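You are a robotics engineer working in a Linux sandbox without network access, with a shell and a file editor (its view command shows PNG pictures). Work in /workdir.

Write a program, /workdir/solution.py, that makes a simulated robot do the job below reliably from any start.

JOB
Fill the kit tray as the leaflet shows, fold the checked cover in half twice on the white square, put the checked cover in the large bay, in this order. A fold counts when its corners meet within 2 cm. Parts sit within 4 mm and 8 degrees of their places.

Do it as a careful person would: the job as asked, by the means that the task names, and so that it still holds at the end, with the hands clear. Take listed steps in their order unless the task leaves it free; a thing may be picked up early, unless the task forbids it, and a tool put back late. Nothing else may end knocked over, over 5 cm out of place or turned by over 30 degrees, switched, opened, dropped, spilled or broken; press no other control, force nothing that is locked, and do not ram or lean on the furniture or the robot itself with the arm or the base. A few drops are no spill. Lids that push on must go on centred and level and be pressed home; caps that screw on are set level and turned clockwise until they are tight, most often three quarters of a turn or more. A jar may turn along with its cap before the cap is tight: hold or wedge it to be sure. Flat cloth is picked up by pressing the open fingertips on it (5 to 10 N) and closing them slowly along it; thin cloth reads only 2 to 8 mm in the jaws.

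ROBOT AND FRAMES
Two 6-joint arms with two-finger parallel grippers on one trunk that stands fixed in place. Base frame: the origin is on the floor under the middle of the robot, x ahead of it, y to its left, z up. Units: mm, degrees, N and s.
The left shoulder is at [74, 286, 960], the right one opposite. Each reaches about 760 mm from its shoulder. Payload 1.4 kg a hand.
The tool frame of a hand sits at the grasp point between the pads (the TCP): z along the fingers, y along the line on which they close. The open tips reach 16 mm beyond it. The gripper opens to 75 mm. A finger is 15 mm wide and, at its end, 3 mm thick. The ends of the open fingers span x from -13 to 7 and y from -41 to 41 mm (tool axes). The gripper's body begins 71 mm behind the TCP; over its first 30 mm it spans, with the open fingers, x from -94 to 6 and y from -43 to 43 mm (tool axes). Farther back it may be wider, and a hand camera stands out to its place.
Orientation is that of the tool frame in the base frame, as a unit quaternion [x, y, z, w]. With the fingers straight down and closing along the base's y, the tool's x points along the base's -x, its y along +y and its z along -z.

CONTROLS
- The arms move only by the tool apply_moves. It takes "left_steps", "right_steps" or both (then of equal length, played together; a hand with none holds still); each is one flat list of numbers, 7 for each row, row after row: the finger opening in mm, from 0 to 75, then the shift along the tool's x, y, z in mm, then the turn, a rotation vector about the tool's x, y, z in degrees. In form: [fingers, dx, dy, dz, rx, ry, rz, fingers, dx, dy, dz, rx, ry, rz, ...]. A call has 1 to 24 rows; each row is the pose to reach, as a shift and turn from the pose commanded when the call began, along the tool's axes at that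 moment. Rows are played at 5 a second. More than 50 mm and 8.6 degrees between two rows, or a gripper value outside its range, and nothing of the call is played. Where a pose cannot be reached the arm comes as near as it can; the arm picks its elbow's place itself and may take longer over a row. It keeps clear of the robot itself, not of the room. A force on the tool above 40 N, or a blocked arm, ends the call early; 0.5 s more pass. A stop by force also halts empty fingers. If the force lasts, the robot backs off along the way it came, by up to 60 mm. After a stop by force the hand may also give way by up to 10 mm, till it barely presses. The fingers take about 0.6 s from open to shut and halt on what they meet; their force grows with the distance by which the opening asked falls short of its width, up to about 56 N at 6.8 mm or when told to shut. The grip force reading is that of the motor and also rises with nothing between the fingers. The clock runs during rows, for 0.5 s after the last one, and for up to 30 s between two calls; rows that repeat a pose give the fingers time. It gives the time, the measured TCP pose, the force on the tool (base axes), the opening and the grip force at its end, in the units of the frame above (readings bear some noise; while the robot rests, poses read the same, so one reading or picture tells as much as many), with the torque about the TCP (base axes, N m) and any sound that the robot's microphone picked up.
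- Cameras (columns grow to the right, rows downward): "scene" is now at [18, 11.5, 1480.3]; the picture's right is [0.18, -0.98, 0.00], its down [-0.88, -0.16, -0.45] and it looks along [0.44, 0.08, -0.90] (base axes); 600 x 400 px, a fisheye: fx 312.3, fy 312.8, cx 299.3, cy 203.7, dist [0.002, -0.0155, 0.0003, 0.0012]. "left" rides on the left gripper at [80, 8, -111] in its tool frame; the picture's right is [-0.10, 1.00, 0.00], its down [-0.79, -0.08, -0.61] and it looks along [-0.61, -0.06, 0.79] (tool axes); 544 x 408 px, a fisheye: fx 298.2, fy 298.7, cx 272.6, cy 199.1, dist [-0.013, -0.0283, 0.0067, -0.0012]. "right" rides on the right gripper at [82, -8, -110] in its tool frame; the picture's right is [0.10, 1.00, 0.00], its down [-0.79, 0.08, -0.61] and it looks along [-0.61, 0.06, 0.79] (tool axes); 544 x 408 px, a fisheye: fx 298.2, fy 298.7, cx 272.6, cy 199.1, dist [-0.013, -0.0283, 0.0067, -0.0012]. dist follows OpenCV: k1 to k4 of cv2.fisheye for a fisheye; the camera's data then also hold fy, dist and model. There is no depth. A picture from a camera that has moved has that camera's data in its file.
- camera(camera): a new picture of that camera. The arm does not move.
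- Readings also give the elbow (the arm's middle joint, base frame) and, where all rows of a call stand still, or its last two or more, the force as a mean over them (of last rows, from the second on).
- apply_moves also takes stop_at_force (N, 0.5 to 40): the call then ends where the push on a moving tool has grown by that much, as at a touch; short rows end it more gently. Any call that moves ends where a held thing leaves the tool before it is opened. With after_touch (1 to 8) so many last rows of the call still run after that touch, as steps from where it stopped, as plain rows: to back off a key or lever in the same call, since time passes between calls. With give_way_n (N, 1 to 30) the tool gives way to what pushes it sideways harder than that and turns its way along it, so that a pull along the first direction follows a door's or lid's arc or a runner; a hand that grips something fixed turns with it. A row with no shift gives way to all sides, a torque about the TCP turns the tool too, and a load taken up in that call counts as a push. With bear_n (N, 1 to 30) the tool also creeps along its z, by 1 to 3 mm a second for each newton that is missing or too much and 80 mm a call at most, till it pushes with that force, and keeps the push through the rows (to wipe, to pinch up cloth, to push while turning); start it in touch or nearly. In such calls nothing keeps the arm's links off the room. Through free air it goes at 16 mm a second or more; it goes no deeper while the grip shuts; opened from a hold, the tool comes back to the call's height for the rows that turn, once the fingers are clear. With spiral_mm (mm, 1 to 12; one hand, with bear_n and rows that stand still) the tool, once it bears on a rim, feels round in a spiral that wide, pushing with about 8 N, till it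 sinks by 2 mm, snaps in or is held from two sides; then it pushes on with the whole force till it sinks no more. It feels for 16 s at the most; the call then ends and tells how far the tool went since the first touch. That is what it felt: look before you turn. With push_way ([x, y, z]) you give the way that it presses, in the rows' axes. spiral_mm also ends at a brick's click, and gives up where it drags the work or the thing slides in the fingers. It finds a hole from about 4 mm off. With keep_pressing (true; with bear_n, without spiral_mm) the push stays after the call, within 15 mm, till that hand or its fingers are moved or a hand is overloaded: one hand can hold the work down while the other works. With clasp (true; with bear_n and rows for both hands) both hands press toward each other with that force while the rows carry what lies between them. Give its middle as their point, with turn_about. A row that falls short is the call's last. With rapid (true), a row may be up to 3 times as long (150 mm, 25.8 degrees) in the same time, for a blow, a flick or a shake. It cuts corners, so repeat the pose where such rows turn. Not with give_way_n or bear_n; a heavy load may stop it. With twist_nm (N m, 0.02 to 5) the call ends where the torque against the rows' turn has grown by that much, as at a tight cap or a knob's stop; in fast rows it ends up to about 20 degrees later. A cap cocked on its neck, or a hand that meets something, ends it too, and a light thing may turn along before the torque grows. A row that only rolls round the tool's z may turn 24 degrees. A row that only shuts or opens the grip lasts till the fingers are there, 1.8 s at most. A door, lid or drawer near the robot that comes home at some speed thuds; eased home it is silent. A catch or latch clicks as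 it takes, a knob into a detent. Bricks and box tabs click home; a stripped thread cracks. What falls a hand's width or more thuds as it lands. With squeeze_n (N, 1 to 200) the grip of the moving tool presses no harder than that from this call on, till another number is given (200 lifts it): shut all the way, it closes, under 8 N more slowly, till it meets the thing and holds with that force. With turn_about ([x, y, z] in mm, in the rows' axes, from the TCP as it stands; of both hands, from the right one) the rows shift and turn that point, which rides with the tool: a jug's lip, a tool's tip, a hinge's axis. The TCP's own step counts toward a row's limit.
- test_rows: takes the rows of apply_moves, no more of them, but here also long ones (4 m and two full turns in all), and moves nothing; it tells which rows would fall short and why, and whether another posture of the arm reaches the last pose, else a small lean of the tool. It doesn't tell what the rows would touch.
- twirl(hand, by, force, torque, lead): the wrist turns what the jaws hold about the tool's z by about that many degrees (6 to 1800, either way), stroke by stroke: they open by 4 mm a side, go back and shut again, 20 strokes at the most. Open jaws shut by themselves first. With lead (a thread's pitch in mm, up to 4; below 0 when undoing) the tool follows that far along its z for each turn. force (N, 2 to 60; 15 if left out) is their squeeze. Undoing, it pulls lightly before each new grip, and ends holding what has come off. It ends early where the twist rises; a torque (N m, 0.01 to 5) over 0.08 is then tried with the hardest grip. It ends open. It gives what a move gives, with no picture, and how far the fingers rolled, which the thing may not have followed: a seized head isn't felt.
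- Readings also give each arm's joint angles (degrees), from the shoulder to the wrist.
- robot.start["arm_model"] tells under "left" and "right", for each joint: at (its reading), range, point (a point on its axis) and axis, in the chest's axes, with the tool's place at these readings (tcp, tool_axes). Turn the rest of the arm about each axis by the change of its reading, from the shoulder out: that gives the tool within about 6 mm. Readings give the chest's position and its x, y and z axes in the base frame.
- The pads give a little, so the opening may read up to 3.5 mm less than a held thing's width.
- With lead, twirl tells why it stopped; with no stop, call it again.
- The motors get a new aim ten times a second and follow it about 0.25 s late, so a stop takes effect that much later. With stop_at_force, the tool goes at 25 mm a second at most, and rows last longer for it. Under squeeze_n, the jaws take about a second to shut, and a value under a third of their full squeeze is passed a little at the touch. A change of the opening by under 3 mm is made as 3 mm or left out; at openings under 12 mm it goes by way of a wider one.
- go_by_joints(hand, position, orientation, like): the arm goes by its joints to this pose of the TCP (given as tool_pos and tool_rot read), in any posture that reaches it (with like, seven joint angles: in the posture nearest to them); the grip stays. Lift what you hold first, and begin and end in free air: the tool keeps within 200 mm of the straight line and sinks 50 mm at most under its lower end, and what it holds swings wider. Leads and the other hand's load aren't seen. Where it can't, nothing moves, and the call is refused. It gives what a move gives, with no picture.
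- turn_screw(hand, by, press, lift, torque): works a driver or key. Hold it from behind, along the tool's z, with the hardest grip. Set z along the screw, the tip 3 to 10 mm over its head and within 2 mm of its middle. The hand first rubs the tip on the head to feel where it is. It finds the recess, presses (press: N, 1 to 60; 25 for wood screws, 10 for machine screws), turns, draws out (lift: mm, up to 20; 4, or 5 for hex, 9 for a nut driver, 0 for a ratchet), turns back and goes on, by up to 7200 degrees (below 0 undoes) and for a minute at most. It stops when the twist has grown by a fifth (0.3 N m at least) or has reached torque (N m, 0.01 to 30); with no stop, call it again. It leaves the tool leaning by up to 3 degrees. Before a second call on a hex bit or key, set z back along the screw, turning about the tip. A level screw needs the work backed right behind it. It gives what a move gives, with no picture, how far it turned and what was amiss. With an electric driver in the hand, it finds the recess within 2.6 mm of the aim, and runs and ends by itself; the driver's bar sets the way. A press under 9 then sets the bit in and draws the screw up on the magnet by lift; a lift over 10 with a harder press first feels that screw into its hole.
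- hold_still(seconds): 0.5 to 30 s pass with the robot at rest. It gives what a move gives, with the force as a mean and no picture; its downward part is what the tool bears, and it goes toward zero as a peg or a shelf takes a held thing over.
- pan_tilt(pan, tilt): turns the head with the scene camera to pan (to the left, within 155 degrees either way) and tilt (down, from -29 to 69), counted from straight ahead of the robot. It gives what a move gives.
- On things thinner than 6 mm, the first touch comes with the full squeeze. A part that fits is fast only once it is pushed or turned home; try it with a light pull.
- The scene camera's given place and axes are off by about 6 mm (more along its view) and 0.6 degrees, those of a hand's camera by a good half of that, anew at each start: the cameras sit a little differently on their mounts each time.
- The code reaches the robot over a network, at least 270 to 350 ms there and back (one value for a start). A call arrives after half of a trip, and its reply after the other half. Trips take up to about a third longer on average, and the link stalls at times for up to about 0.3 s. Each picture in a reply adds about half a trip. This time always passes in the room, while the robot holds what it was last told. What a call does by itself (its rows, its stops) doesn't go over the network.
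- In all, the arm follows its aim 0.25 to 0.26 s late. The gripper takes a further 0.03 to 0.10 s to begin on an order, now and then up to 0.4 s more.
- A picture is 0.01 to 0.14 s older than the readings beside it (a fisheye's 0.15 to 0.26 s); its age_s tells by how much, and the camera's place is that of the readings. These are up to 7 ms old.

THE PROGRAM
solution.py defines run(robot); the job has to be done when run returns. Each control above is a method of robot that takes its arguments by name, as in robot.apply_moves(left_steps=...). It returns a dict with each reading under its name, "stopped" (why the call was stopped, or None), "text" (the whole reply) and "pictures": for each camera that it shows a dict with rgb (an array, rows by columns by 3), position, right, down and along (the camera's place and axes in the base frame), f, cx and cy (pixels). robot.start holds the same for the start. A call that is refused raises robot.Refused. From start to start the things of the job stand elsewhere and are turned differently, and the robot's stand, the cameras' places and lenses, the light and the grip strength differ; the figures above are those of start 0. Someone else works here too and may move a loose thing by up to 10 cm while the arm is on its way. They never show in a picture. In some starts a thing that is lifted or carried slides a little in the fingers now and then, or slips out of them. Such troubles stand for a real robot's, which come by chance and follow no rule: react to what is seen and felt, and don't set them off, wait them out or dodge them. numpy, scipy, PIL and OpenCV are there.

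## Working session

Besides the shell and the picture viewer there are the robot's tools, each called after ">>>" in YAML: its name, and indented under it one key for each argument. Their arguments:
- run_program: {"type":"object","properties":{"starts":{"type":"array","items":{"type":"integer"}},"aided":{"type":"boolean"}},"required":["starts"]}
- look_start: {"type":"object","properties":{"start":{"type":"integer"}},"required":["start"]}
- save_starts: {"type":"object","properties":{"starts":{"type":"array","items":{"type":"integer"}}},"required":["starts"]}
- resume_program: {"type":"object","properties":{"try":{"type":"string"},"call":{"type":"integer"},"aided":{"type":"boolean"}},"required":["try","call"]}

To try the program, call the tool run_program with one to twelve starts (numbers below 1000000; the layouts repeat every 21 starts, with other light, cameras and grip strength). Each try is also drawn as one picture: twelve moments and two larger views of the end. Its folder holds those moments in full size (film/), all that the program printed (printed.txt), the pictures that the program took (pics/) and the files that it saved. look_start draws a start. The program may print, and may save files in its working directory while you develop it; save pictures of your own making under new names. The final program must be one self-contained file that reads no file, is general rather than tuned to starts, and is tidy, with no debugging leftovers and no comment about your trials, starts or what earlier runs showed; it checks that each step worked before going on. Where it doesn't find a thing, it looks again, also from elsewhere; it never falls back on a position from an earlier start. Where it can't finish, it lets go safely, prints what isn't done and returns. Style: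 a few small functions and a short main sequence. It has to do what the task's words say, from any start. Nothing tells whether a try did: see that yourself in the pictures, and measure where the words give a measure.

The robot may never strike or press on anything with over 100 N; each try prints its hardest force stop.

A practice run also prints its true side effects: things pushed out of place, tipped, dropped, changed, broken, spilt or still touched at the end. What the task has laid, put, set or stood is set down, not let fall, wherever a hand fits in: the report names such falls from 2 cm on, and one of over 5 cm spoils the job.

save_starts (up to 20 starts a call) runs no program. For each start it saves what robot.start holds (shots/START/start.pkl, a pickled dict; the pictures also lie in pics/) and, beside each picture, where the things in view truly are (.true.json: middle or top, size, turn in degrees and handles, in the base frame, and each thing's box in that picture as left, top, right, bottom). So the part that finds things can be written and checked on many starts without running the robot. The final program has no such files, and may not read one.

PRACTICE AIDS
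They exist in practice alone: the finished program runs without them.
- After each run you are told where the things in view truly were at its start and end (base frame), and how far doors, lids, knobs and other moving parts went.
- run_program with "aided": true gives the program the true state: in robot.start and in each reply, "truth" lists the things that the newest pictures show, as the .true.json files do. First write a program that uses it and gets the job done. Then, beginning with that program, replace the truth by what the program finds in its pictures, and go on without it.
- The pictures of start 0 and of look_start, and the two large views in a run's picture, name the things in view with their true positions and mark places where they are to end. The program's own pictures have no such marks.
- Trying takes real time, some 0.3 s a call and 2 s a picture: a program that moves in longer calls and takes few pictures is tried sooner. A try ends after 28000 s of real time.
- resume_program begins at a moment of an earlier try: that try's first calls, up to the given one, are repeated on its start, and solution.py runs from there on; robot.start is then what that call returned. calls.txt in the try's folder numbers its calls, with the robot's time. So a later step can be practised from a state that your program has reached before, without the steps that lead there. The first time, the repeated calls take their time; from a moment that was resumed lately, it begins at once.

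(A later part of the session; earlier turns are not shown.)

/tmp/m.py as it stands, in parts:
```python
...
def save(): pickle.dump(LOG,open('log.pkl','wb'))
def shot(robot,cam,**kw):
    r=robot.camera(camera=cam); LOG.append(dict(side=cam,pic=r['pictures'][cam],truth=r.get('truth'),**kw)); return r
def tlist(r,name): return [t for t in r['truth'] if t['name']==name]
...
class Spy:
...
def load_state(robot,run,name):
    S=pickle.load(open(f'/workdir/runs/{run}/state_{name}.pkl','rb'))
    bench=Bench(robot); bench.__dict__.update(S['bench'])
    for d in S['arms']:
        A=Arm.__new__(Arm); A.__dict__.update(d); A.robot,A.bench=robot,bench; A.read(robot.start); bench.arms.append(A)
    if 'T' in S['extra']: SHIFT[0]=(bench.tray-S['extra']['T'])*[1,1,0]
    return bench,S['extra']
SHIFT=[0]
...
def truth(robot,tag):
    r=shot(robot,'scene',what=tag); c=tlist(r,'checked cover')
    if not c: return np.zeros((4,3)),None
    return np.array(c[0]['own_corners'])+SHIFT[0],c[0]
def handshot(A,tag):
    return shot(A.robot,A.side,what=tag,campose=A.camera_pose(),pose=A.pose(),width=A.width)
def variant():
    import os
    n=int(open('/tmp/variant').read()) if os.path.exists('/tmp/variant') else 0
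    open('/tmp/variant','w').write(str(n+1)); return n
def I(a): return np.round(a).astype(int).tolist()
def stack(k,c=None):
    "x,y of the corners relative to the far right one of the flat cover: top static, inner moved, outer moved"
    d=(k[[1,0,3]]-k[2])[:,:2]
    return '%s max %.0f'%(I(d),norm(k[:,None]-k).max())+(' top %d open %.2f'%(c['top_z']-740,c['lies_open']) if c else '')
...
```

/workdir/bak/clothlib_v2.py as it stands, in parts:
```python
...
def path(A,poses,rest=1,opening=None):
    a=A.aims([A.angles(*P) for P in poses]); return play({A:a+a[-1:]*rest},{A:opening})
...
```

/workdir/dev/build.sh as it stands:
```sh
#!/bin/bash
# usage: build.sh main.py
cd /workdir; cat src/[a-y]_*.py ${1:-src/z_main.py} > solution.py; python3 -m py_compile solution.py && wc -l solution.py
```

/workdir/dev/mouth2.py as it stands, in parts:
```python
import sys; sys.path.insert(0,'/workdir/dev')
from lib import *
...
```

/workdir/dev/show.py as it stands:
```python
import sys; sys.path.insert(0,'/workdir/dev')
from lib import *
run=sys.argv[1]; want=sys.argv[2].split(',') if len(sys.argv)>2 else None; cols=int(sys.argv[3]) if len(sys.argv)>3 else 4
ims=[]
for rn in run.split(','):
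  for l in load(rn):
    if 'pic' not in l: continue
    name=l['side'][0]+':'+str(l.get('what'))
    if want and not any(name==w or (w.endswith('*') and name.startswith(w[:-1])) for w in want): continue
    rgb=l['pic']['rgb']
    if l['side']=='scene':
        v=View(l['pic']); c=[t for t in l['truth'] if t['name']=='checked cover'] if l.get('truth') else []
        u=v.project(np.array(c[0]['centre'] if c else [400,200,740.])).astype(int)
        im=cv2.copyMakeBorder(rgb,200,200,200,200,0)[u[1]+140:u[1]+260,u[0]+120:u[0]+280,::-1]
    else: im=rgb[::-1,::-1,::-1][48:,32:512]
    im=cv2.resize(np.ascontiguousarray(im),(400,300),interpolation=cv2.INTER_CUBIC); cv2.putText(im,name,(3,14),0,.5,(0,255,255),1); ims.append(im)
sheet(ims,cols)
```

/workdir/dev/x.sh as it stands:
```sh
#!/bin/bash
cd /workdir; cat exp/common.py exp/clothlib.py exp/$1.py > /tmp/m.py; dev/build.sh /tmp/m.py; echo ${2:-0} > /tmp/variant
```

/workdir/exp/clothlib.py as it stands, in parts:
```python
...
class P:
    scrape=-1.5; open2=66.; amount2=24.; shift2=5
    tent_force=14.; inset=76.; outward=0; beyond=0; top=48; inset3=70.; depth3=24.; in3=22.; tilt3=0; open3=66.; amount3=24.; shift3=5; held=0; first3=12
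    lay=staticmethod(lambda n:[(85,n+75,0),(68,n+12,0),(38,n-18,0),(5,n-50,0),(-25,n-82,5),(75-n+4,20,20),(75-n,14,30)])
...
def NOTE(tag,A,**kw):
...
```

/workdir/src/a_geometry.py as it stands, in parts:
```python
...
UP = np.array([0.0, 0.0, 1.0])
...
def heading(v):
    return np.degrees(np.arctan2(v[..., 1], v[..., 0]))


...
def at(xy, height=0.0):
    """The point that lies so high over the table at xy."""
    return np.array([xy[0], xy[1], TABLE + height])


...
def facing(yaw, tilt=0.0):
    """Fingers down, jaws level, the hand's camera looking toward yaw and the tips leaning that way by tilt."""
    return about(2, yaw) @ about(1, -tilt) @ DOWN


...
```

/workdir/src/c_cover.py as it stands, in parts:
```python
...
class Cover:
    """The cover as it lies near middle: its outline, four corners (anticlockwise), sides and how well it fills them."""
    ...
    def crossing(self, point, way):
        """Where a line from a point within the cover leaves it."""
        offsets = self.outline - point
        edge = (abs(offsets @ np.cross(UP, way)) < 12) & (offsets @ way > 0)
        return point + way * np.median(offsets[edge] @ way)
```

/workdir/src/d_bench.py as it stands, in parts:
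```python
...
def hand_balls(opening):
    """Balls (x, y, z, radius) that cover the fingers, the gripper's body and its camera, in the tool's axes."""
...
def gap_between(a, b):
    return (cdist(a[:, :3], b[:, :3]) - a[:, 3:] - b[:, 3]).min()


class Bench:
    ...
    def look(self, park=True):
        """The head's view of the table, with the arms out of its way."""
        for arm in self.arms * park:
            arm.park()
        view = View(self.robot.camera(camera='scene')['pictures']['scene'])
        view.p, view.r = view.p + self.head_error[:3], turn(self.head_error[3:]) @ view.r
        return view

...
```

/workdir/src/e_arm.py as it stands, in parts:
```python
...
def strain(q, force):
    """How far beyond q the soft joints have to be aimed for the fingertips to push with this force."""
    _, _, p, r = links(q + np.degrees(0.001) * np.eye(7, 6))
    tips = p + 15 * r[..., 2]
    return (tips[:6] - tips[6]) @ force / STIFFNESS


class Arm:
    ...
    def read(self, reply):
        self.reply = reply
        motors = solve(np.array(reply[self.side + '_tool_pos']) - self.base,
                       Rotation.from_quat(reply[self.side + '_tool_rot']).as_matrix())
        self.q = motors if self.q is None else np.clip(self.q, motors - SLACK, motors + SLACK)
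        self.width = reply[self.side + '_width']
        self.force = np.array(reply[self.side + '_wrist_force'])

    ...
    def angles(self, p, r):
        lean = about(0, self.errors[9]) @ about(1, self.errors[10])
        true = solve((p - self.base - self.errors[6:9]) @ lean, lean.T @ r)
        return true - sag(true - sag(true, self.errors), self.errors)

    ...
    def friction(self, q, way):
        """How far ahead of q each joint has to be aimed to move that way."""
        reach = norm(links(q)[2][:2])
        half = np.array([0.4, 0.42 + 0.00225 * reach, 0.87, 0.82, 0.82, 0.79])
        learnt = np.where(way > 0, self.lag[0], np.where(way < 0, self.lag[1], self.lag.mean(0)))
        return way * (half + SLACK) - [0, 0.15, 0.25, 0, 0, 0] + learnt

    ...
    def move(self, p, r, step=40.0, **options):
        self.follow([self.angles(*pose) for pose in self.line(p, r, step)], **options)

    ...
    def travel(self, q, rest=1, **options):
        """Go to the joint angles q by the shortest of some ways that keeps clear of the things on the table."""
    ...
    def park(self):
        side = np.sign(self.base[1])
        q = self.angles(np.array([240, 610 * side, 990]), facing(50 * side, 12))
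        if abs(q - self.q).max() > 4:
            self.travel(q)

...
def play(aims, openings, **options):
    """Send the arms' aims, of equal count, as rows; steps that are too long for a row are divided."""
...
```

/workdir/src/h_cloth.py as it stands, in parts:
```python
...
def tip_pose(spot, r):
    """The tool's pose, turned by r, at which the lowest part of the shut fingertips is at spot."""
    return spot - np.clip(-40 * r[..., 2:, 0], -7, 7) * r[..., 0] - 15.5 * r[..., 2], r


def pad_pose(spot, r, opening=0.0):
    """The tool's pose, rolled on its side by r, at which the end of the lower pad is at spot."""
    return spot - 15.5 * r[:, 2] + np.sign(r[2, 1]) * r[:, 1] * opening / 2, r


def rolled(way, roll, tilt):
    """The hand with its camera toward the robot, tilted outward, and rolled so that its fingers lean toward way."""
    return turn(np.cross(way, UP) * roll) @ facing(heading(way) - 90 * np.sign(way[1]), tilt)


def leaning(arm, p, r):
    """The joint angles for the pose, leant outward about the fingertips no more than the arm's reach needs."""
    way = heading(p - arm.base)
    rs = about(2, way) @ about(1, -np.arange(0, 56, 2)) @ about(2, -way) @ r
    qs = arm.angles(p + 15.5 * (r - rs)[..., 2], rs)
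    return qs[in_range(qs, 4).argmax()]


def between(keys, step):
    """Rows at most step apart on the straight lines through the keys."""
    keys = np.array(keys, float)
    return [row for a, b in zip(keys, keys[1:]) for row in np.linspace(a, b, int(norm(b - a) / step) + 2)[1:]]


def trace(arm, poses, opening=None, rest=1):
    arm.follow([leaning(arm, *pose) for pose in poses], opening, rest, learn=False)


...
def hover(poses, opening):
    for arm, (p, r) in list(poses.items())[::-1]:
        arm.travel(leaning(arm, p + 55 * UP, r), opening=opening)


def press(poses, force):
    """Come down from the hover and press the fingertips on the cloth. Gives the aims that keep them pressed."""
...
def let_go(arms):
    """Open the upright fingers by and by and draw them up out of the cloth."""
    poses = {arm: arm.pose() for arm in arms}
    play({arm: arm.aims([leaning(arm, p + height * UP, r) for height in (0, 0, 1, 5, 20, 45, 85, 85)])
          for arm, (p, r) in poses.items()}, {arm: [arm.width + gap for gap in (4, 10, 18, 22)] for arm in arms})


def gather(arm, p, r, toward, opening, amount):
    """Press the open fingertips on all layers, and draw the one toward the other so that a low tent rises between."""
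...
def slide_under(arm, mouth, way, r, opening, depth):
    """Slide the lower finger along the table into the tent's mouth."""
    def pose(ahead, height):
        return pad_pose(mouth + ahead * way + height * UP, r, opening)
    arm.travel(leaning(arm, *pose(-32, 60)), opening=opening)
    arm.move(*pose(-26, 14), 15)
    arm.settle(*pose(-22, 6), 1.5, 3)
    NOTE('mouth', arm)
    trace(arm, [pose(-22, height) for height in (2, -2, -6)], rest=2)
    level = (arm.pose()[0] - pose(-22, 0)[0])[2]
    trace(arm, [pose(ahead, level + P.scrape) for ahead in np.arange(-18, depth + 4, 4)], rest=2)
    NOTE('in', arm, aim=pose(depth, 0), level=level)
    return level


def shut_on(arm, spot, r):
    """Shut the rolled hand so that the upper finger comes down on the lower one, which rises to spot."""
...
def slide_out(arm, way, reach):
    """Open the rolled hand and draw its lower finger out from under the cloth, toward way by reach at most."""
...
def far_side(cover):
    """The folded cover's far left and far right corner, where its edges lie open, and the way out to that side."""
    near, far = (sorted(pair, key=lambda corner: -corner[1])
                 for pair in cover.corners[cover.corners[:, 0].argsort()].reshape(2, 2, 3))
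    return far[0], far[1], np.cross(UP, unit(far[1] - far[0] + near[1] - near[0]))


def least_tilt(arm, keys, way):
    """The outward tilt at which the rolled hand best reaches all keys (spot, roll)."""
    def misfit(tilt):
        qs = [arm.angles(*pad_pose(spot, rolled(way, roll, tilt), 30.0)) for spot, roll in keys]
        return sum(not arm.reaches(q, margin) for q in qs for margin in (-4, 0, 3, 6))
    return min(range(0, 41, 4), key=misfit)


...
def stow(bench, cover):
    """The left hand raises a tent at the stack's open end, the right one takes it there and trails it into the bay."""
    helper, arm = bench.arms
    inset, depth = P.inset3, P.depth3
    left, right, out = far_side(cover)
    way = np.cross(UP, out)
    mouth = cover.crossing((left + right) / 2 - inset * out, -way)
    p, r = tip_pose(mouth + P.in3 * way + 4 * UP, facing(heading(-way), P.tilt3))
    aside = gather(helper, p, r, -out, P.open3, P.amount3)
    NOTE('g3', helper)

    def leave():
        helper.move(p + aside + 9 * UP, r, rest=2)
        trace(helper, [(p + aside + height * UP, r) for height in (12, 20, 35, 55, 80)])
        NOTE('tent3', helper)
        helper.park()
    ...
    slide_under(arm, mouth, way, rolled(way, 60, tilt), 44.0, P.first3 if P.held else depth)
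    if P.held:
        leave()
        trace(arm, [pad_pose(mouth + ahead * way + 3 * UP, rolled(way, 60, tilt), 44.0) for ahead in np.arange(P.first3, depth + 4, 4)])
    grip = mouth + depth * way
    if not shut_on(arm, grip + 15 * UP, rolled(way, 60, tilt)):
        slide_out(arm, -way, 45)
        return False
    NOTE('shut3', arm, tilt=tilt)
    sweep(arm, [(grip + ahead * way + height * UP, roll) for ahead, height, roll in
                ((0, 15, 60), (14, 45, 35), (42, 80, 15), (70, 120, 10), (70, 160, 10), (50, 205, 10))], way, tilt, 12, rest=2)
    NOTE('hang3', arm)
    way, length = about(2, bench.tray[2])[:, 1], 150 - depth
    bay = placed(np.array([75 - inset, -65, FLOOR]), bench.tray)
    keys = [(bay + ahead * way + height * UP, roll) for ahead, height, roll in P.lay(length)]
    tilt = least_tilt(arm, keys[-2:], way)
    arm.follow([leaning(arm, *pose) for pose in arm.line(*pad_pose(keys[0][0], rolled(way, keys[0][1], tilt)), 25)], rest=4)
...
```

View /workdir/m.png

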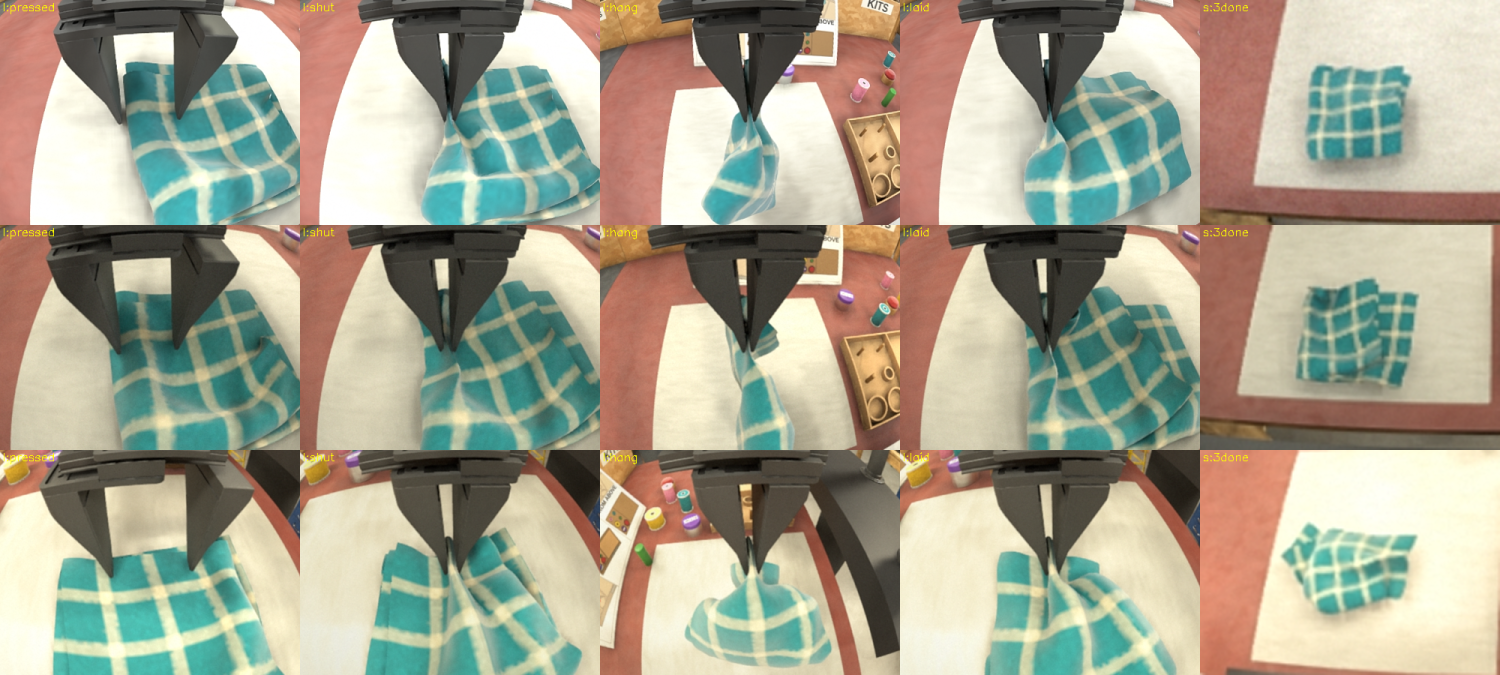

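```bash
cd /workdir && cat > exp/k6.py <<'E'
VAR=[('073_start9',dict(outside=8,inside=30,inset=60,f=10,pin=1)),('074_start1',dict(outside=8,inside=20,inset=50,f=10,pin=1)),('075_start2',dict(outside=8,inside=40,inset=50,f=10,pin=1)),
]
def corners(robot,A,tag):
    r=handshot(A,tag); c=tlist(r,'checked cover'); p,R=A.pose()
    if not c: r=shot(robot,'scene',what=tag); c=tlist(r,'checked cover')
    k=np.array(c[0]['own_corners'])+SHIFT[0]
    print(' ',tag,A.width,I(k[2]-p-15.5*R[:,2]),I(k[[1,3,0]]-k[2]))
def run(robot):
  try:
    name,a=VAR[variant()]; print(a)
    robot=Spy(robot); bench,ex=load_state(robot,name,'folded'); A=bench.arms[0]
    cover=Cover(bench.look(),bench.square)
    left,right,out=far_side(cover); way=np.cross(UP,out)
    line=(left+right)/2-a['inset']*out; w=a['outside']+a['inside']
    spot=cover.crossing(line,way)+(a['outside']-w/2)*way; r=facing(heading(out)); back=way
    p,r=tip_pose(spot+2*UP,r)
    hover({A:(p,r)},w); press({A:(p,r)},a['f']); corners(robot,A,'pressed')
    q=A.angles(p,r); toward=-way*a['pin']
    moving=A.angles(p+20*toward,r)-q
    extra=A.friction(q,np.where(abs(moving)>.5,np.sign(moving),A.way))+strain(q,-a['f']*UP)
    for _ in range(4):
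        shut=np.minimum(w,np.arange(w-min(A.width,w)+4,w+12,4))
        if not play({A:[A.angles(p+toward*s/2,r)+extra for s in shut]},{A:w-shut})['stopped']: break
    p=p+toward*w/2
    corners(robot,A,'shut')
    keys=[(0,0),(5,25),(30,70),(65,115),(70,165),(60,200)]
    trace(A,[(p-x*back+h*UP,r) for x,h in between(keys,12)],rest=3); corners(robot,A,'hang')
    n=135
    keys=[(85,n+65),(68,n+12),(38,n-18),(5,n-50),(-25,n-82),(79-n,20),(75-n,10)]
    q=p+(75-n)*back
    trace(A,[(q-x*back+h*UP,r) for x,h in between(keys,9)],rest=2); corners(robot,A,'laid')
    let_go([A]); bench.look(); k,c=truth(robot,'3done')
    print('=>',stack(k,c))
  finally: save()
E
dev/x.sh k6 0
```

```text
1228 solution.py
```

>>> resume_program:
  try: "073_start9"
  call: 107
  aided: true

```text
start 9: the program ran to its end; ended at 298 s after 18 calls; force stops 0; side effects: none; picture: runs/088_start9/film.png
truly, at the start (base frame, mm): thread spool middle [698.0, -395.0, 768.0], turned 22.0 degrees; thread spool middle [553.0, -143.0, 768.0], turned -168.0 degrees; braid reel middle [395.0, -449.0, 760.0], turned -39.0 degrees; needle tube middle [520.0, -239.0, 769.0], turned -92.0 degrees; button tin middle [634.0, 46.0, 760.0], turned 123.0 degrees; pincushion middle [612.0, -322.0, 763.0], turned -173.0 degrees; checked cover middle [429.0, 167.0, 741.0], its own corners [[261.0, 311.0, 741.0], [285.0, 10.0, 742.0], [588.0, 28.0, 741.0], [564.0, 330.0, 741.0]], 100% lying open; white square top [435.0, 140.0, 740.0], turned -90.0 degrees; large bay top [375.0, -290.0, 745.0], turned -90.0 degrees; kit tray middle [375.0, -225.0, 758.0], turned -90.0 degrees
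truly, at the end (base frame, mm): thread spool middle [698.0, -395.0, 768.0], turned 22.0 degrees; thread spool middle [553.0, -143.0, 768.0], turned -168.0 degrees; braid reel middle [395.0, -449.0, 760.0], turned -39.0 degrees; needle tube middle [520.0, -239.0, 769.0], turned -92.0 degrees; button tin middle [634.0, 46.0, 760.0], turned 123.0 degrees; pincushion middle [612.0, -322.0, 763.0], turned -173.0 degrees; checked cover middle [367.0, 153.0, 754.0], its own corners [[465.0, 127.0, 741.0], [427.0, 148.0, 741.0], [446.0, 125.0, 741.0], [451.0, 141.0, 741.0]], 23% lying open; white square top [435.0, 140.0, 740.0], turned -90.0 degrees; large bay top [375.0, -290.0, 745.0], turned -90.0 degrees; fabric roll middle [380.0, 905.0, 775.0], turned -90.0 degrees; fabric roll middle [455.0, 905.0, 775.0], turned -90.0 degrees; fabric roll middle [380.0, 980.0, 775.0], turned -90.0 degrees
{'outside': 8, 'inside': 30, 'inset': 60, 'f': 10, 'pin': 1}
  pressed 37.6 [59, -133, -1] [[-4, 3, -1], [-1, -2, 2], [-8, 2, 4]]
  shut 2.2 [68, -112, -2] [[-4, 2, -1], [3, 0, 2], [11, 19, 0]]
  hang 2.2 [87, 6, -142] [[-20, 36, 7], [11, -16, 39], [26, -19, 89]]
  laid 2.0 [70, -86, -13] [[-19, 23, 0], [5, 16, 0], [19, 2, 0]]
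=> [[-19, 23], [19, 2], [5, 16]] max 43 top 37 open 0.23
```

>>> resume_program:
  try: "074_start1"
  call: 107
  aided: true

```text
start 1: the program ran to its end; ended at 308 s after 19 calls; force stops 0; side effects: none; picture: runs/089_start1/film.png
truly, at the start (base frame, mm): thread spool middle [525.0, -154.0, 768.0], turned -146.0 degrees; thread spool middle [674.0, -300.0, 768.0], turned -95.0 degrees; braid reel middle [589.0, -328.0, 760.0], turned -99.0 degrees; needle tube middle [514.0, -433.0, 769.0], turned -73.0 degrees; button tin middle [587.0, -66.0, 760.0], turned 68.0 degrees; pincushion middle [568.0, -243.0, 763.0], turned 92.0 degrees; checked cover middle [466.0, 197.0, 741.0], its own corners [[303.0, 347.0, 741.0], [316.0, 45.0, 742.0], [620.0, 53.0, 741.0], [606.0, 355.0, 741.0]], 100% lying open; white square top [435.0, 190.0, 740.0], turned -90.0 degrees; large bay top [375.0, -240.0, 745.0], turned -90.0 degrees; kit tray middle [375.0, -175.0, 758.0], turned -90.0 degrees
truly, at the end (base frame, mm): thread spool middle [525.0, -154.0, 768.0], turned -146.0 degrees; thread spool middle [674.0, -300.0, 768.0], turned -95.0 degrees; braid reel middle [589.0, -328.0, 760.0], turned -99.0 degrees; needle tube middle [514.0, -433.0, 769.0], turned -73.0 degrees; button tin middle [587.0, -66.0, 760.0], turned 68.0 degrees; pincushion middle [568.0, -243.0, 763.0], turned 92.0 degrees; checked cover middle [346.0, 211.0, 750.0], its own corners [[440.0, 153.0, 741.0], [398.0, 211.0, 741.0], [410.0, 148.0, 741.0], [406.0, 141.0, 752.0]], 25% lying open; white square top [435.0, 190.0, 740.0], turned -90.0 degrees; large bay top [375.0, -240.0, 745.0], turned -90.0 degrees; fabric roll middle [380.0, 955.0, 775.0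], turned -90.0 degrees
{'outside': 8, 'inside': 20, 'inset': 50, 'f': 10, 'pin': 1}
  pressed 28.1 [49, -139, -1] [[-2, 3, -1], [-2, 5, 2], [-1, 6, 3]]
  shut 2.6 [46, -134, -1] [[-2, 4, -1], [-3, 17, 3], [4, 21, 3]]
  hang 2.6 [32, 3, -151] [[-4, 7, -1], [-1, -16, 24], [23, -42, 42]]
  laid 2.6 [28, -120, -11] [[-12, 63, 0], [-4, -6, 9], [32, 8, 0]]
=> [[-12, 63], [30, 5], [-4, -7]] max 72 top 35 open 0.25
```

>>> resume_program:
  try: "075_start2"
  call: 106
  aided: true

```text
start 2: the program ran to its end; ended at 300 s after 19 calls; force stops 0; side effects: none; picture: runs/090_start2/film.png
truly, at the start (base frame, mm): thread spool middle [500.0, -15.0, 768.0], turned 65.0 degrees; thread spool middle [560.0, -70.0, 768.0], turned -77.0 degrees; braid reel middle [584.0, 31.0, 760.0], turned 19.0 degrees; needle tube middle [577.0, 160.0, 769.0], turned 54.0 degrees; button tin middle [470.0, 76.0, 760.0], turned 22.0 degrees; pincushion middle [583.0, -137.0, 763.0], turned 15.0 degrees; checked cover middle [362.0, 318.0, 741.0], its own corners [[232.0, 498.0, 741.0], [184.0, 200.0, 742.0], [483.0, 145.0, 741.0], [531.0, 444.0, 741.0]], 100% lying open; white square top [385.0, 290.0, 740.0], turned -90.0 degrees; large bay top [325.0, -140.0, 745.0], turned -90.0 degrees; leaflet middle [738.0, 162.0, 873.0], turned -89.0 degrees; kit tray middle [325.0, -75.0, 758.0], turned -90.0 degrees
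truly, at the end (base frame, mm): thread spool middle [500.0, -15.0, 768.0], turned 65.0 degrees; thread spool middle [560.0, -70.0, 768.0], turned -77.0 degrees; braid reel middle [584.0, 31.0, 760.0], turned 19.0 degrees; needle tube middle [577.0, 160.0, 769.0], turned 54.0 degrees; button tin middle [470.0, 76.0, 760.0], turned 22.0 degrees; pincushion middle [583.0, -137.0, 763.0], turned 15.0 degrees; checked cover middle [358.0, 316.0, 750.0], its own corners [[444.0, 246.0, 741.0], [436.0, 269.0, 741.0], [414.0, 254.0, 741.0], [408.0, 251.0, 741.0]], 26% lying open; white square top [385.0, 290.0, 740.0], turned -90.0 degrees; large bay top [325.0, -140.0, 745.0], turned -90.0 degrees
{'outside': 8, 'inside': 40, 'inset': 50, 'f': 10, 'pin': 1}
  pressed 48.0 [49, -128, -1] [[-4, 2, -1], [0, 0, 2], [0, -1, 4]]
  shut 3.6 [48, -109, -1] [[-5, 2, -1], [-3, 5, 2], [5, 9, 3]]
  hang 3.6 [41, 4, -122] [[4, 5, -12], [-9, -5, 6], [15, -18, 21]]
  laid 3.6 [34, -95, -12] [[22, 16, 0], [-5, -2, 0], [30, -3, 0]]
=> [[22, 15], [30, -8], [-6, -3]] max 36 top 34 open 0.26
```

```bash
cd /workdir && python3 dev/show.py 088_start9,089_start1,090_start2 'l:pressed,l:shut,l:hang,l:laid,s:3done' 5 && python3 -c "
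import cv2;i=cv2.imread('m.png');cv2.imwrite('m.png',cv2.resize(i,None,fx=.7,fy=.7,interpolation=cv2.INTER_AREA))"
```

```text
(no output)
```

View /workdir/m.png

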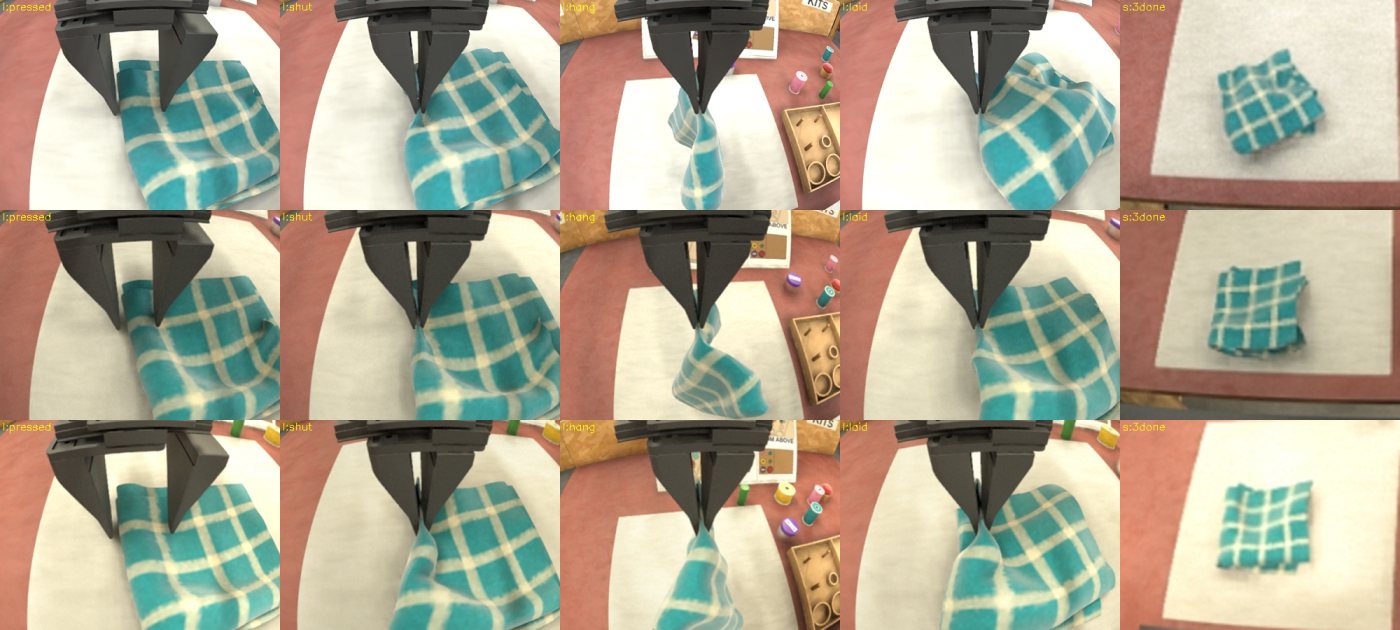

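```bash
cd /workdir && cat > dev/t40.py <<'E'
import sys; sys.path.insert(0,'/workdir/dev')
class P: pass
from lib import *
def dense(opening):
    levels, back, thick = np.array([[-62, -44, -37, -13, 15.5], [-94, -94, -46, -28, -8], [20.3, 20.3, 17, 7.4, 2.8]])
    b=[(x, side*(opening/2+t), z, 0) for z in np.arange(15.5,-70,-3) for x in np.linspace(np.interp(z,levels,back),7,14) for t in (0,np.interp(z,levels,thick)) for side in (1,-1)]
    return np.concatenate([np.array(b),hand_balls(opening)[hand_balls(opening)[:,3]>0]])
def put(b,p,r): return np.column_stack([b[:,:3]@r.T+p,b[:,3]])
way=np.array([0,1.,0]); out=np.array([1.,0,0]); mouth=at([370,100])
for in3 in (30,40,50):
  for tilt in (0,15,25,35):
    row=[]
    for op,depth in ((44,12),(44,22),(36,12),(36,22)):
        L=put(dense(42),*tip_pose(mouth+in3*way+4*UP,facing(-90,tilt)))
        R=put(dense(op),*pad_pose(mouth+depth*way+2*UP,rolled(way,60,5),op))
        row.append(gap_between(L,R))
    print(in3,tilt,np.round(row))
E
python3 dev/t40.py
```

```text
30 0 [-14. -14. -14. -14.]
30 15 [-8. -9. -8. -8.]
30 25 [-2. -6.  1. -4.]
30 35 [0. 1. 3. 1.]
40 0 [ -8. -14. -10. -14.]
40 15 [-7. -8. -7. -8.]
40 25 [ 1. -2.  4.  1.]
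40 35 [6. 0. 9. 3.]
50 0 [-15.  -8. -17. -10.]
50 15 [-6. -7. -5. -7.]
50 25 [ 7.  1. 11.  4.]
50 35 [12.  6. 15.  9.]
```

```bash
cd /workdir && sed -i 's/facing(-90,tilt)/facing(90,-tilt)/; s/for in3 in (30,40,50)/for in3 in (22,30,40)/; s/(0,15,25,35)/(0,8,15,22)/' dev/t40.py && cat >> dev/t40.py <<'E'
for tilt in (0,8,15,22):
    L=put(dense(42),*tip_pose(mouth,facing(90,-tilt))); k=(L[:,1]-mouth[1]>50); print(tilt,(L[k,2]-L[k,3]).min()-740)
E
python3 dev/t40.py
```

```text
22 0 [ 1. -2.  2.  1.]
22 8 [1. 0. 2. 0.]
22 15 [2. 1. 4. 0.]
22 22 [6. 1. 6. 2.]
30 0 [4. 1. 6. 1.]
30 8 [4. 1. 6. 1.]
30 15 [7. 2. 8. 3.]
30 22 [ 9.  5. 10.  5.]
40 0 [5. 4. 9. 6.]
40 8 [10.  4. 11.  6.]
40 15 [12.  7. 13.  8.]
40 22 [14.  9. 15. 10.]
0 54.0
8 46.41578439638329
15 35.43829265342481
22 23.040257646822965
```

```bash
cd /workdir && python3 - <<'E'
s=open('src/h_cloth.py').read()
a=s.index("    p, r = tip_pose(mouth + P.in3 * way"); b=s.index("    NOTE('shut3'")
s=s[:a]+'''    p, r = tip_pose(mouth + P.in3 * way + 4 * UP, facing(heading(way), -P.tilt3))
    aside = gather(helper, p, r, -out, P.open3, P.amount3)
    NOTE('g3', helper)
    mouth = mouth + aside + P.shift3 * out
    tilt = least_tilt(arm, [(mouth - 25 * way + 5 * UP, 60), (mouth + depth * way + 200 * UP, 20)], way)
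    slide_under(arm, mouth, way, rolled(way, 60, tilt), P.gap3, depth)
    grip = mouth + depth * way
    held = shut_on(arm, grip + P.rise3 * UP, rolled(way, 60, tilt))
    NOTE('held3', arm)
    trace(helper, [(p + aside + height * (UP + 0.3 * way), r) for height in (0, 5, 12, 20, 35, 55, 80)])
    helper.park()
    if not held:
        slide_out(arm, -way, 45)
        return False
'''+s[b:]
open('src/h_cloth.py','w').write(s)
s=open('exp/clothlib.py').read()
s=s.replace("depth3=24.; in3=22.; tilt3=0;","depth3=20.; in3=42.; tilt3=15; gap3=38.; rise3=18;").replace("shift3=5","shift3=0")
open('exp/clothlib.py','w').write(s)
E
dev/x.sh k5 0
```

```text
1196 solution.py
```

>>> resume_program:
  try: "073_start9"
  call: 107
  aided: true

```text
start 9: the program ran to its end; ended at 339 s after 35 calls; force stops 0; side effects: none; picture: runs/091_start9/film.png
truly, at the start (base frame, mm): thread spool middle [698.0, -395.0, 768.0], turned 22.0 degrees; thread spool middle [553.0, -143.0, 768.0], turned -168.0 degrees; braid reel middle [395.0, -449.0, 760.0], turned -39.0 degrees; needle tube middle [520.0, -239.0, 769.0], turned -92.0 degrees; button tin middle [634.0, 46.0, 760.0], turned 123.0 degrees; pincushion middle [612.0, -322.0, 763.0], turned -173.0 degrees; checked cover middle [429.0, 167.0, 741.0], its own corners [[261.0, 311.0, 741.0], [285.0, 10.0, 742.0], [588.0, 28.0, 741.0], [564.0, 330.0, 741.0]], 100% lying open; white square top [435.0, 140.0, 740.0], turned -90.0 degrees; large bay top [375.0, -290.0, 745.0], turned -90.0 degrees; kit tray middle [375.0, -225.0, 758.0], turned -90.0 degrees
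truly, at the end (base frame, mm): thread spool middle [698.0, -395.0, 768.0], turned 22.0 degrees; thread spool middle [553.0, -143.0, 768.0], turned -168.0 degrees; braid reel middle [395.0, -449.0, 760.0], turned -39.0 degrees; needle tube middle [520.0, -239.0, 769.0], turned -92.0 degrees; button tin middle [634.0, 46.0, 760.0], turned 123.0 degrees; pincushion middle [612.0, -322.0, 763.0], turned -173.0 degrees; checked cover middle [372.0, -281.0, 754.0], its own corners [[448.0, -342.0, 752.0], [466.0, -200.0, 764.0], [441.0, -368.0, 746.0], [450.0, -365.0, 746.0]], 32% lying open; white square top [435.0, 140.0, 740.0], turned -90.0 degrees; large bay top [375.0, -290.0, 745.0], turned -90.0 degrees; fabric roll middle [380.0, 905.0, 775.0], turned -90.0 degrees; fabric roll middle [455.0, 905.0, 775.0], turned -90.0 degrees; fabric roll middle [380.0, 980.0, 775.0], turned -90.0 degrees
{}
  g3 [[0, 3], [-12, 3], [-2, -3]] max 13 in [5, -2, 4] lvl 3.2  shut3 3.2 corners-tip [[46, 8, 25], [58, -19, -2], [54, -14, -12], [52, -19, -8]] tilt 4  hang3 3.2 corners-tip [[59, 16, 9], [56, -24, 14], [92, -29, -178], [50, -23, 13]]  laid3 3.2 corners-tip [[65, 8, -5], [64, -15, -1], [84, 147, 3], [57, -17, 0]] tilt 0
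=> True [[25, 168], [7, 26], [9, 3]] max 171 top 43 open 0.32 in bay [-3, 9, 9]
```

```bash
cd /workdir && python3 dev/show.py 091_start9 'l:g3,r:mouth,r:in,r:held3,r:shut3,r:hang3,r:laid3,s:3done' 4
```

```text
(no output)
```

View /workdir/m.png

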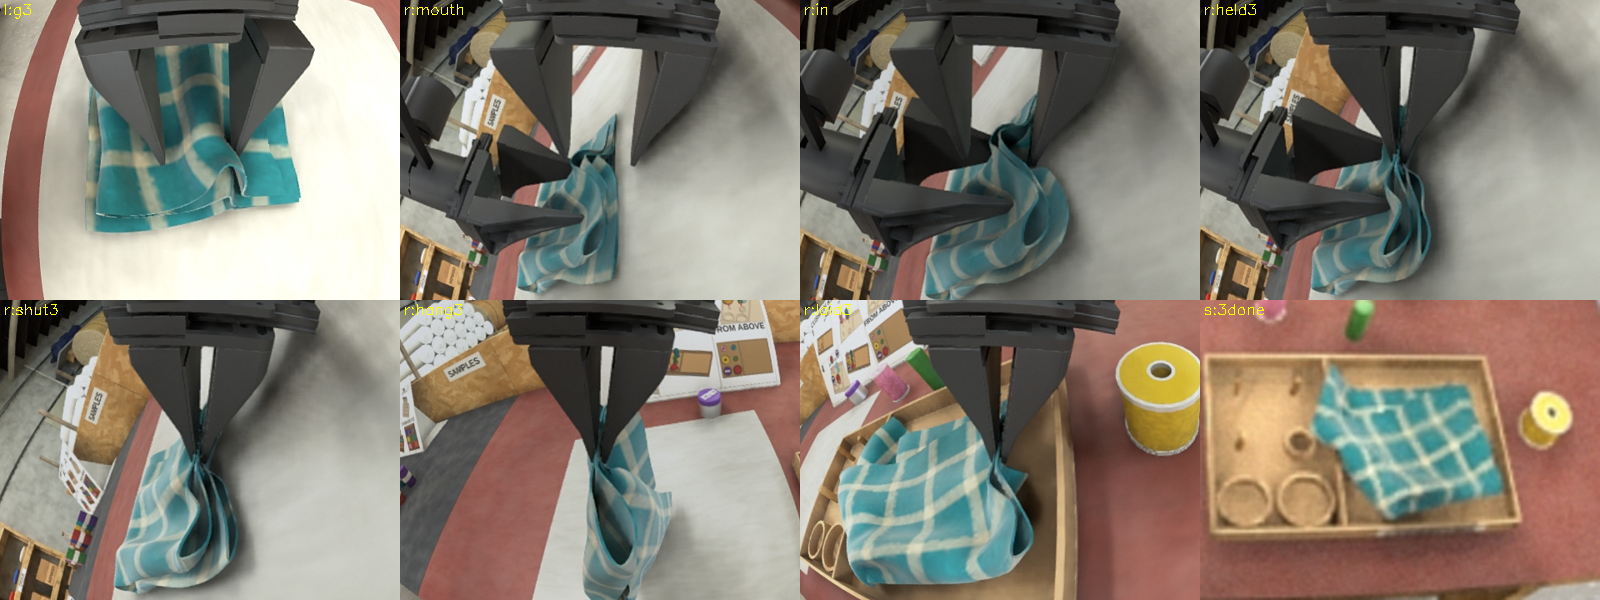

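```bash
cd /workdir && python3 - <<'E'
s=open('src/h_cloth.py').read()
s=s.replace("""    arm.travel(leaning(arm, *pose(-32, 60)), opening=opening)
    arm.move(*pose(-26, 14), 15)
""","""    out = np.cross(way, UP) * np.sign(way[1])
    peek = pose(-50, 30)[0] + 50 * out, r
    arm.travel(leaning(arm, peek[0] + 30 * UP, r), opening=opening)
    arm.move(*peek, rest=3)
    NOTE('peek', arm, mouth=mouth, way=way, out=out)
    arm.move(*pose(-30, 14), 15)
""")
open('src/h_cloth.py','w').write(s)
s=open('exp/clothlib.py').read()
s=s.replace("shift3=0","shift3=11")
open('exp/clothlib.py','w').write(s)
E
dev/x.sh k5 0; cat dev/mouth2.py
```

```text
1200 solution.py
import sys; sys.path.insert(0,'/workdir/dev')
from lib import *
ims=[]
for run in sys.argv[1].split(','):
    for l in load(run):
        if l.get('what')=='mouth':
            v=View(l['pic']); v.p,v.r=l['campose']; p,r=l['pose']; tip=p+15.5*r[:,2]-np.sign(r[2,1])*r[:,1]*l['width']/2
            way=np.array([0,-1. if l['side']=='left' else 1.,0]); m=at(tip)+22*way
            g=m+np.arange(60,-60,-.25)[None,:,None]*np.cross(UP,way)+np.arange(32,-14,-.25)[:,None,None]*UP
            im=sample(v.rgb,v.project(g))[...,::-1].astype(np.uint8).copy()
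            cv2.line(im,(210,128),(270,128),(0,0,255),1); cv2.putText(im,run,(3,14),0,.5,(0,0,255),1); ims.append(im)
sheet(ims,3)
```

>>> resume_program:
  try: "073_start9"
  call: 107
  aided: true

```text
start 9: the program ran to its end; ended at 339 s after 38 calls; force stops 0; side effects: none; picture: runs/092_start9/film.png
truly, at the start (base frame, mm): thread spool middle [698.0, -395.0, 768.0], turned 22.0 degrees; thread spool middle [553.0, -143.0, 768.0], turned -168.0 degrees; braid reel middle [395.0, -449.0, 760.0], turned -39.0 degrees; needle tube middle [520.0, -239.0, 769.0], turned -92.0 degrees; button tin middle [634.0, 46.0, 760.0], turned 123.0 degrees; pincushion middle [612.0, -322.0, 763.0], turned -173.0 degrees; checked cover middle [429.0, 167.0, 741.0], its own corners [[261.0, 311.0, 741.0], [285.0, 10.0, 742.0], [588.0, 28.0, 741.0], [564.0, 330.0, 741.0]], 100% lying open; white square top [435.0, 140.0, 740.0], turned -90.0 degrees; large bay top [375.0, -290.0, 745.0], turned -90.0 degrees; kit tray middle [375.0, -225.0, 758.0], turned -90.0 degrees
truly, at the end (base frame, mm): thread spool middle [698.0, -395.0, 768.0], turned 22.0 degrees; thread spool middle [553.0, -143.0, 768.0], turned -168.0 degrees; braid reel middle [395.0, -449.0, 760.0], turned -39.0 degrees; needle tube middle [520.0, -239.0, 769.0], turned -92.0 degrees; button tin middle [634.0, 46.0, 760.0], turned 123.0 degrees; pincushion middle [612.0, -322.0, 763.0], turned -173.0 degrees; checked cover middle [361.0, -279.0, 756.0], its own corners [[439.0, -335.0, 749.0], [453.0, -176.0, 762.0], [427.0, -355.0, 746.0], [440.0, -348.0, 746.0]], 31% lying open; white square top [435.0, 140.0, 740.0], turned -90.0 degrees; large bay top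 [375.0, -290.0, 745.0], turned -90.0 degrees; fabric roll middle [380.0, 905.0, 775.0], turned -90.0 degrees; fabric roll middle [455.0, 905.0, 775.0], turned -90.0 degrees
{}
  g3 [[0, 3], [-12, 3], [-2, -2]] max 13 in [6, -6, 3] lvl 3.0  shut3 2.5 corners-tip [[47, -1, 13], [48, -17, -5], [52, -11, -12], [40, -15, -12]] tilt 4  hang3 2.5 corners-tip [[51, -5, 7], [48, -20, 4], [85, -41, -191], [40, -19, 4]]  laid3 2.3 corners-tip [[57, 13, -8], [57, 0, -10], [72, 171, 1], [47, -4, -8]] tilt 0
=> True [[26, 179], [12, 20], [13, 7]] max 182 top 44 open 0.31 in bay [-14, 11, 11]
```

>>> resume_program:
  try: "074_start1"
  call: 107
  aided: true

```text
start 1: the program ran to its end; ended at 349 s after 38 calls; force stops 0; side effects: none; picture: runs/093_start1/film.png
truly, at the start (base frame, mm): thread spool middle [525.0, -154.0, 768.0], turned -146.0 degrees; thread spool middle [674.0, -300.0, 768.0], turned -95.0 degrees; braid reel middle [589.0, -328.0, 760.0], turned -99.0 degrees; needle tube middle [514.0, -433.0, 769.0], turned -73.0 degrees; button tin middle [587.0, -66.0, 760.0], turned 68.0 degrees; pincushion middle [568.0, -243.0, 763.0], turned 92.0 degrees; checked cover middle [466.0, 197.0, 741.0], its own corners [[303.0, 347.0, 741.0], [316.0, 45.0, 742.0], [620.0, 53.0, 741.0], [606.0, 355.0, 741.0]], 100% lying open; white square top [435.0, 190.0, 740.0], turned -90.0 degrees; large bay top [375.0, -240.0, 745.0], turned -90.0 degrees; kit tray middle [375.0, -175.0, 758.0], turned -90.0 degrees
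truly, at the end (base frame, mm): thread spool middle [525.0, -154.0, 768.0], turned -146.0 degrees; thread spool middle [674.0, -300.0, 768.0], turned -95.0 degrees; braid reel middle [589.0, -328.0, 760.0], turned -99.0 degrees; needle tube middle [514.0, -433.0, 769.0], turned -73.0 degrees; button tin middle [587.0, -66.0, 760.0], turned 68.0 degrees; pincushion middle [568.0, -243.0, 763.0], turned 92.0 degrees; checked cover middle [358.0, -223.0, 760.0], its own corners [[419.0, -305.0, 751.0], [435.0, -108.0, 756.0], [406.0, -318.0, 747.0], [416.0, -310.0, 750.0]], 29% lying open; white square top [435.0, 190.0, 740.0], turned -90.0 degrees; large bay top [375.0, -240.0, 745.0], turned -90.0 degrees; fabric roll middle [380.0, 955.0, 775.0], turned -90.0 degrees
{}
  g3 [[-2, 4], [-1, 7], [-2, 5]] max 9 in [8, -2, 4] lvl 3.6  shut3 3.7 corners-tip [[32, -9, 14], [34, -14, 3], [27, -15, -12], [28, -18, -3]] tilt 12  hang3 3.7 corners-tip [[27, -1, 16], [30, -9, 11], [76, -16, -200], [27, -12, 8]]  laid3 3.3 corners-tip [[34, 1, 6], [35, -6, 1], [54, 187, -7], [27, -16, -2]] tilt 0
=> True [[29, 210], [13, 13], [10, 8]] max 212 top 55 open 0.29 in bay [-17, 17, 15]
```

>>> resume_program:
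  try: "075_start2"
  call: 106
  aided: true

```text
start 2: the program ran to its end; ended at 341 s after 37 calls; force stops 0; side effects: none; picture: runs/094_start2/film.png
truly, at the start (base frame, mm): thread spool middle [500.0, -15.0, 768.0], turned 65.0 degrees; thread spool middle [560.0, -70.0, 768.0], turned -77.0 degrees; braid reel middle [584.0, 31.0, 760.0], turned 19.0 degrees; needle tube middle [577.0, 160.0, 769.0], turned 54.0 degrees; button tin middle [470.0, 76.0, 760.0], turned 22.0 degrees; pincushion middle [583.0, -137.0, 763.0], turned 15.0 degrees; checked cover middle [362.0, 318.0, 741.0], its own corners [[232.0, 498.0, 741.0], [184.0, 200.0, 742.0], [483.0, 145.0, 741.0], [531.0, 444.0, 741.0]], 100% lying open; white square top [385.0, 290.0, 740.0], turned -90.0 degrees; large bay top [325.0, -140.0, 745.0], turned -90.0 degrees; leaflet middle [738.0, 162.0, 873.0], turned -89.0 degrees; kit tray middle [325.0, -75.0, 758.0], turned -90.0 degrees
truly, at the end (base frame, mm): thread spool middle [500.0, -15.0, 768.0], turned 65.0 degrees; thread spool middle [560.0, -70.0, 768.0], turned -77.0 degrees; braid reel middle [584.0, 31.0, 760.0], turned 19.0 degrees; needle tube middle [577.0, 160.0, 769.0], turned 54.0 degrees; button tin middle [470.0, 76.0, 760.0], turned 22.0 degrees; pincushion middle [583.0, -137.0, 763.0], turned 15.0 degrees; checked cover middle [312.0, -145.0, 757.0], its own corners [[387.0, -208.0, 747.0], [303.0, -179.0, 746.0], [378.0, -212.0, 746.0], [385.0, -204.0, 746.0]], 23% lying open; white square top [385.0, 290.0, 740.0], turned -90.0 degrees; large bay top [325.0, -140.0, 745.0], turned -90.0 degrees
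{}
  g3 [[-4, 2], [1, 1], [-1, 1]] max 7 in [5, -4, 3] lvl 1.6  shut3 4.8 corners-tip [[49, -16, 1], [44, -17, -5], [34, -16, -9], [41, -19, -5]] tilt 0  hang3 4.6 corners-tip [[43, -24, 10], [40, -25, -1], [-9, -15, -45], [35, -28, 1]]  laid3 4.8 corners-tip [[52, -11, 3], [50, -9, -6], [-30, 14, -17], [43, -14, -1]] tilt 0
=> True [[-75, 33], [9, 4], [7, 8]] max 89 top 42 open 0.23 in bay [-13, -5, 12]
```

```bash
cd /workdir && python3 dev/show.py 092_start9,093_start1,094_start2 'l:g3,r:peek,r:mouth,r:in' 4
```

```text
(no output)
```

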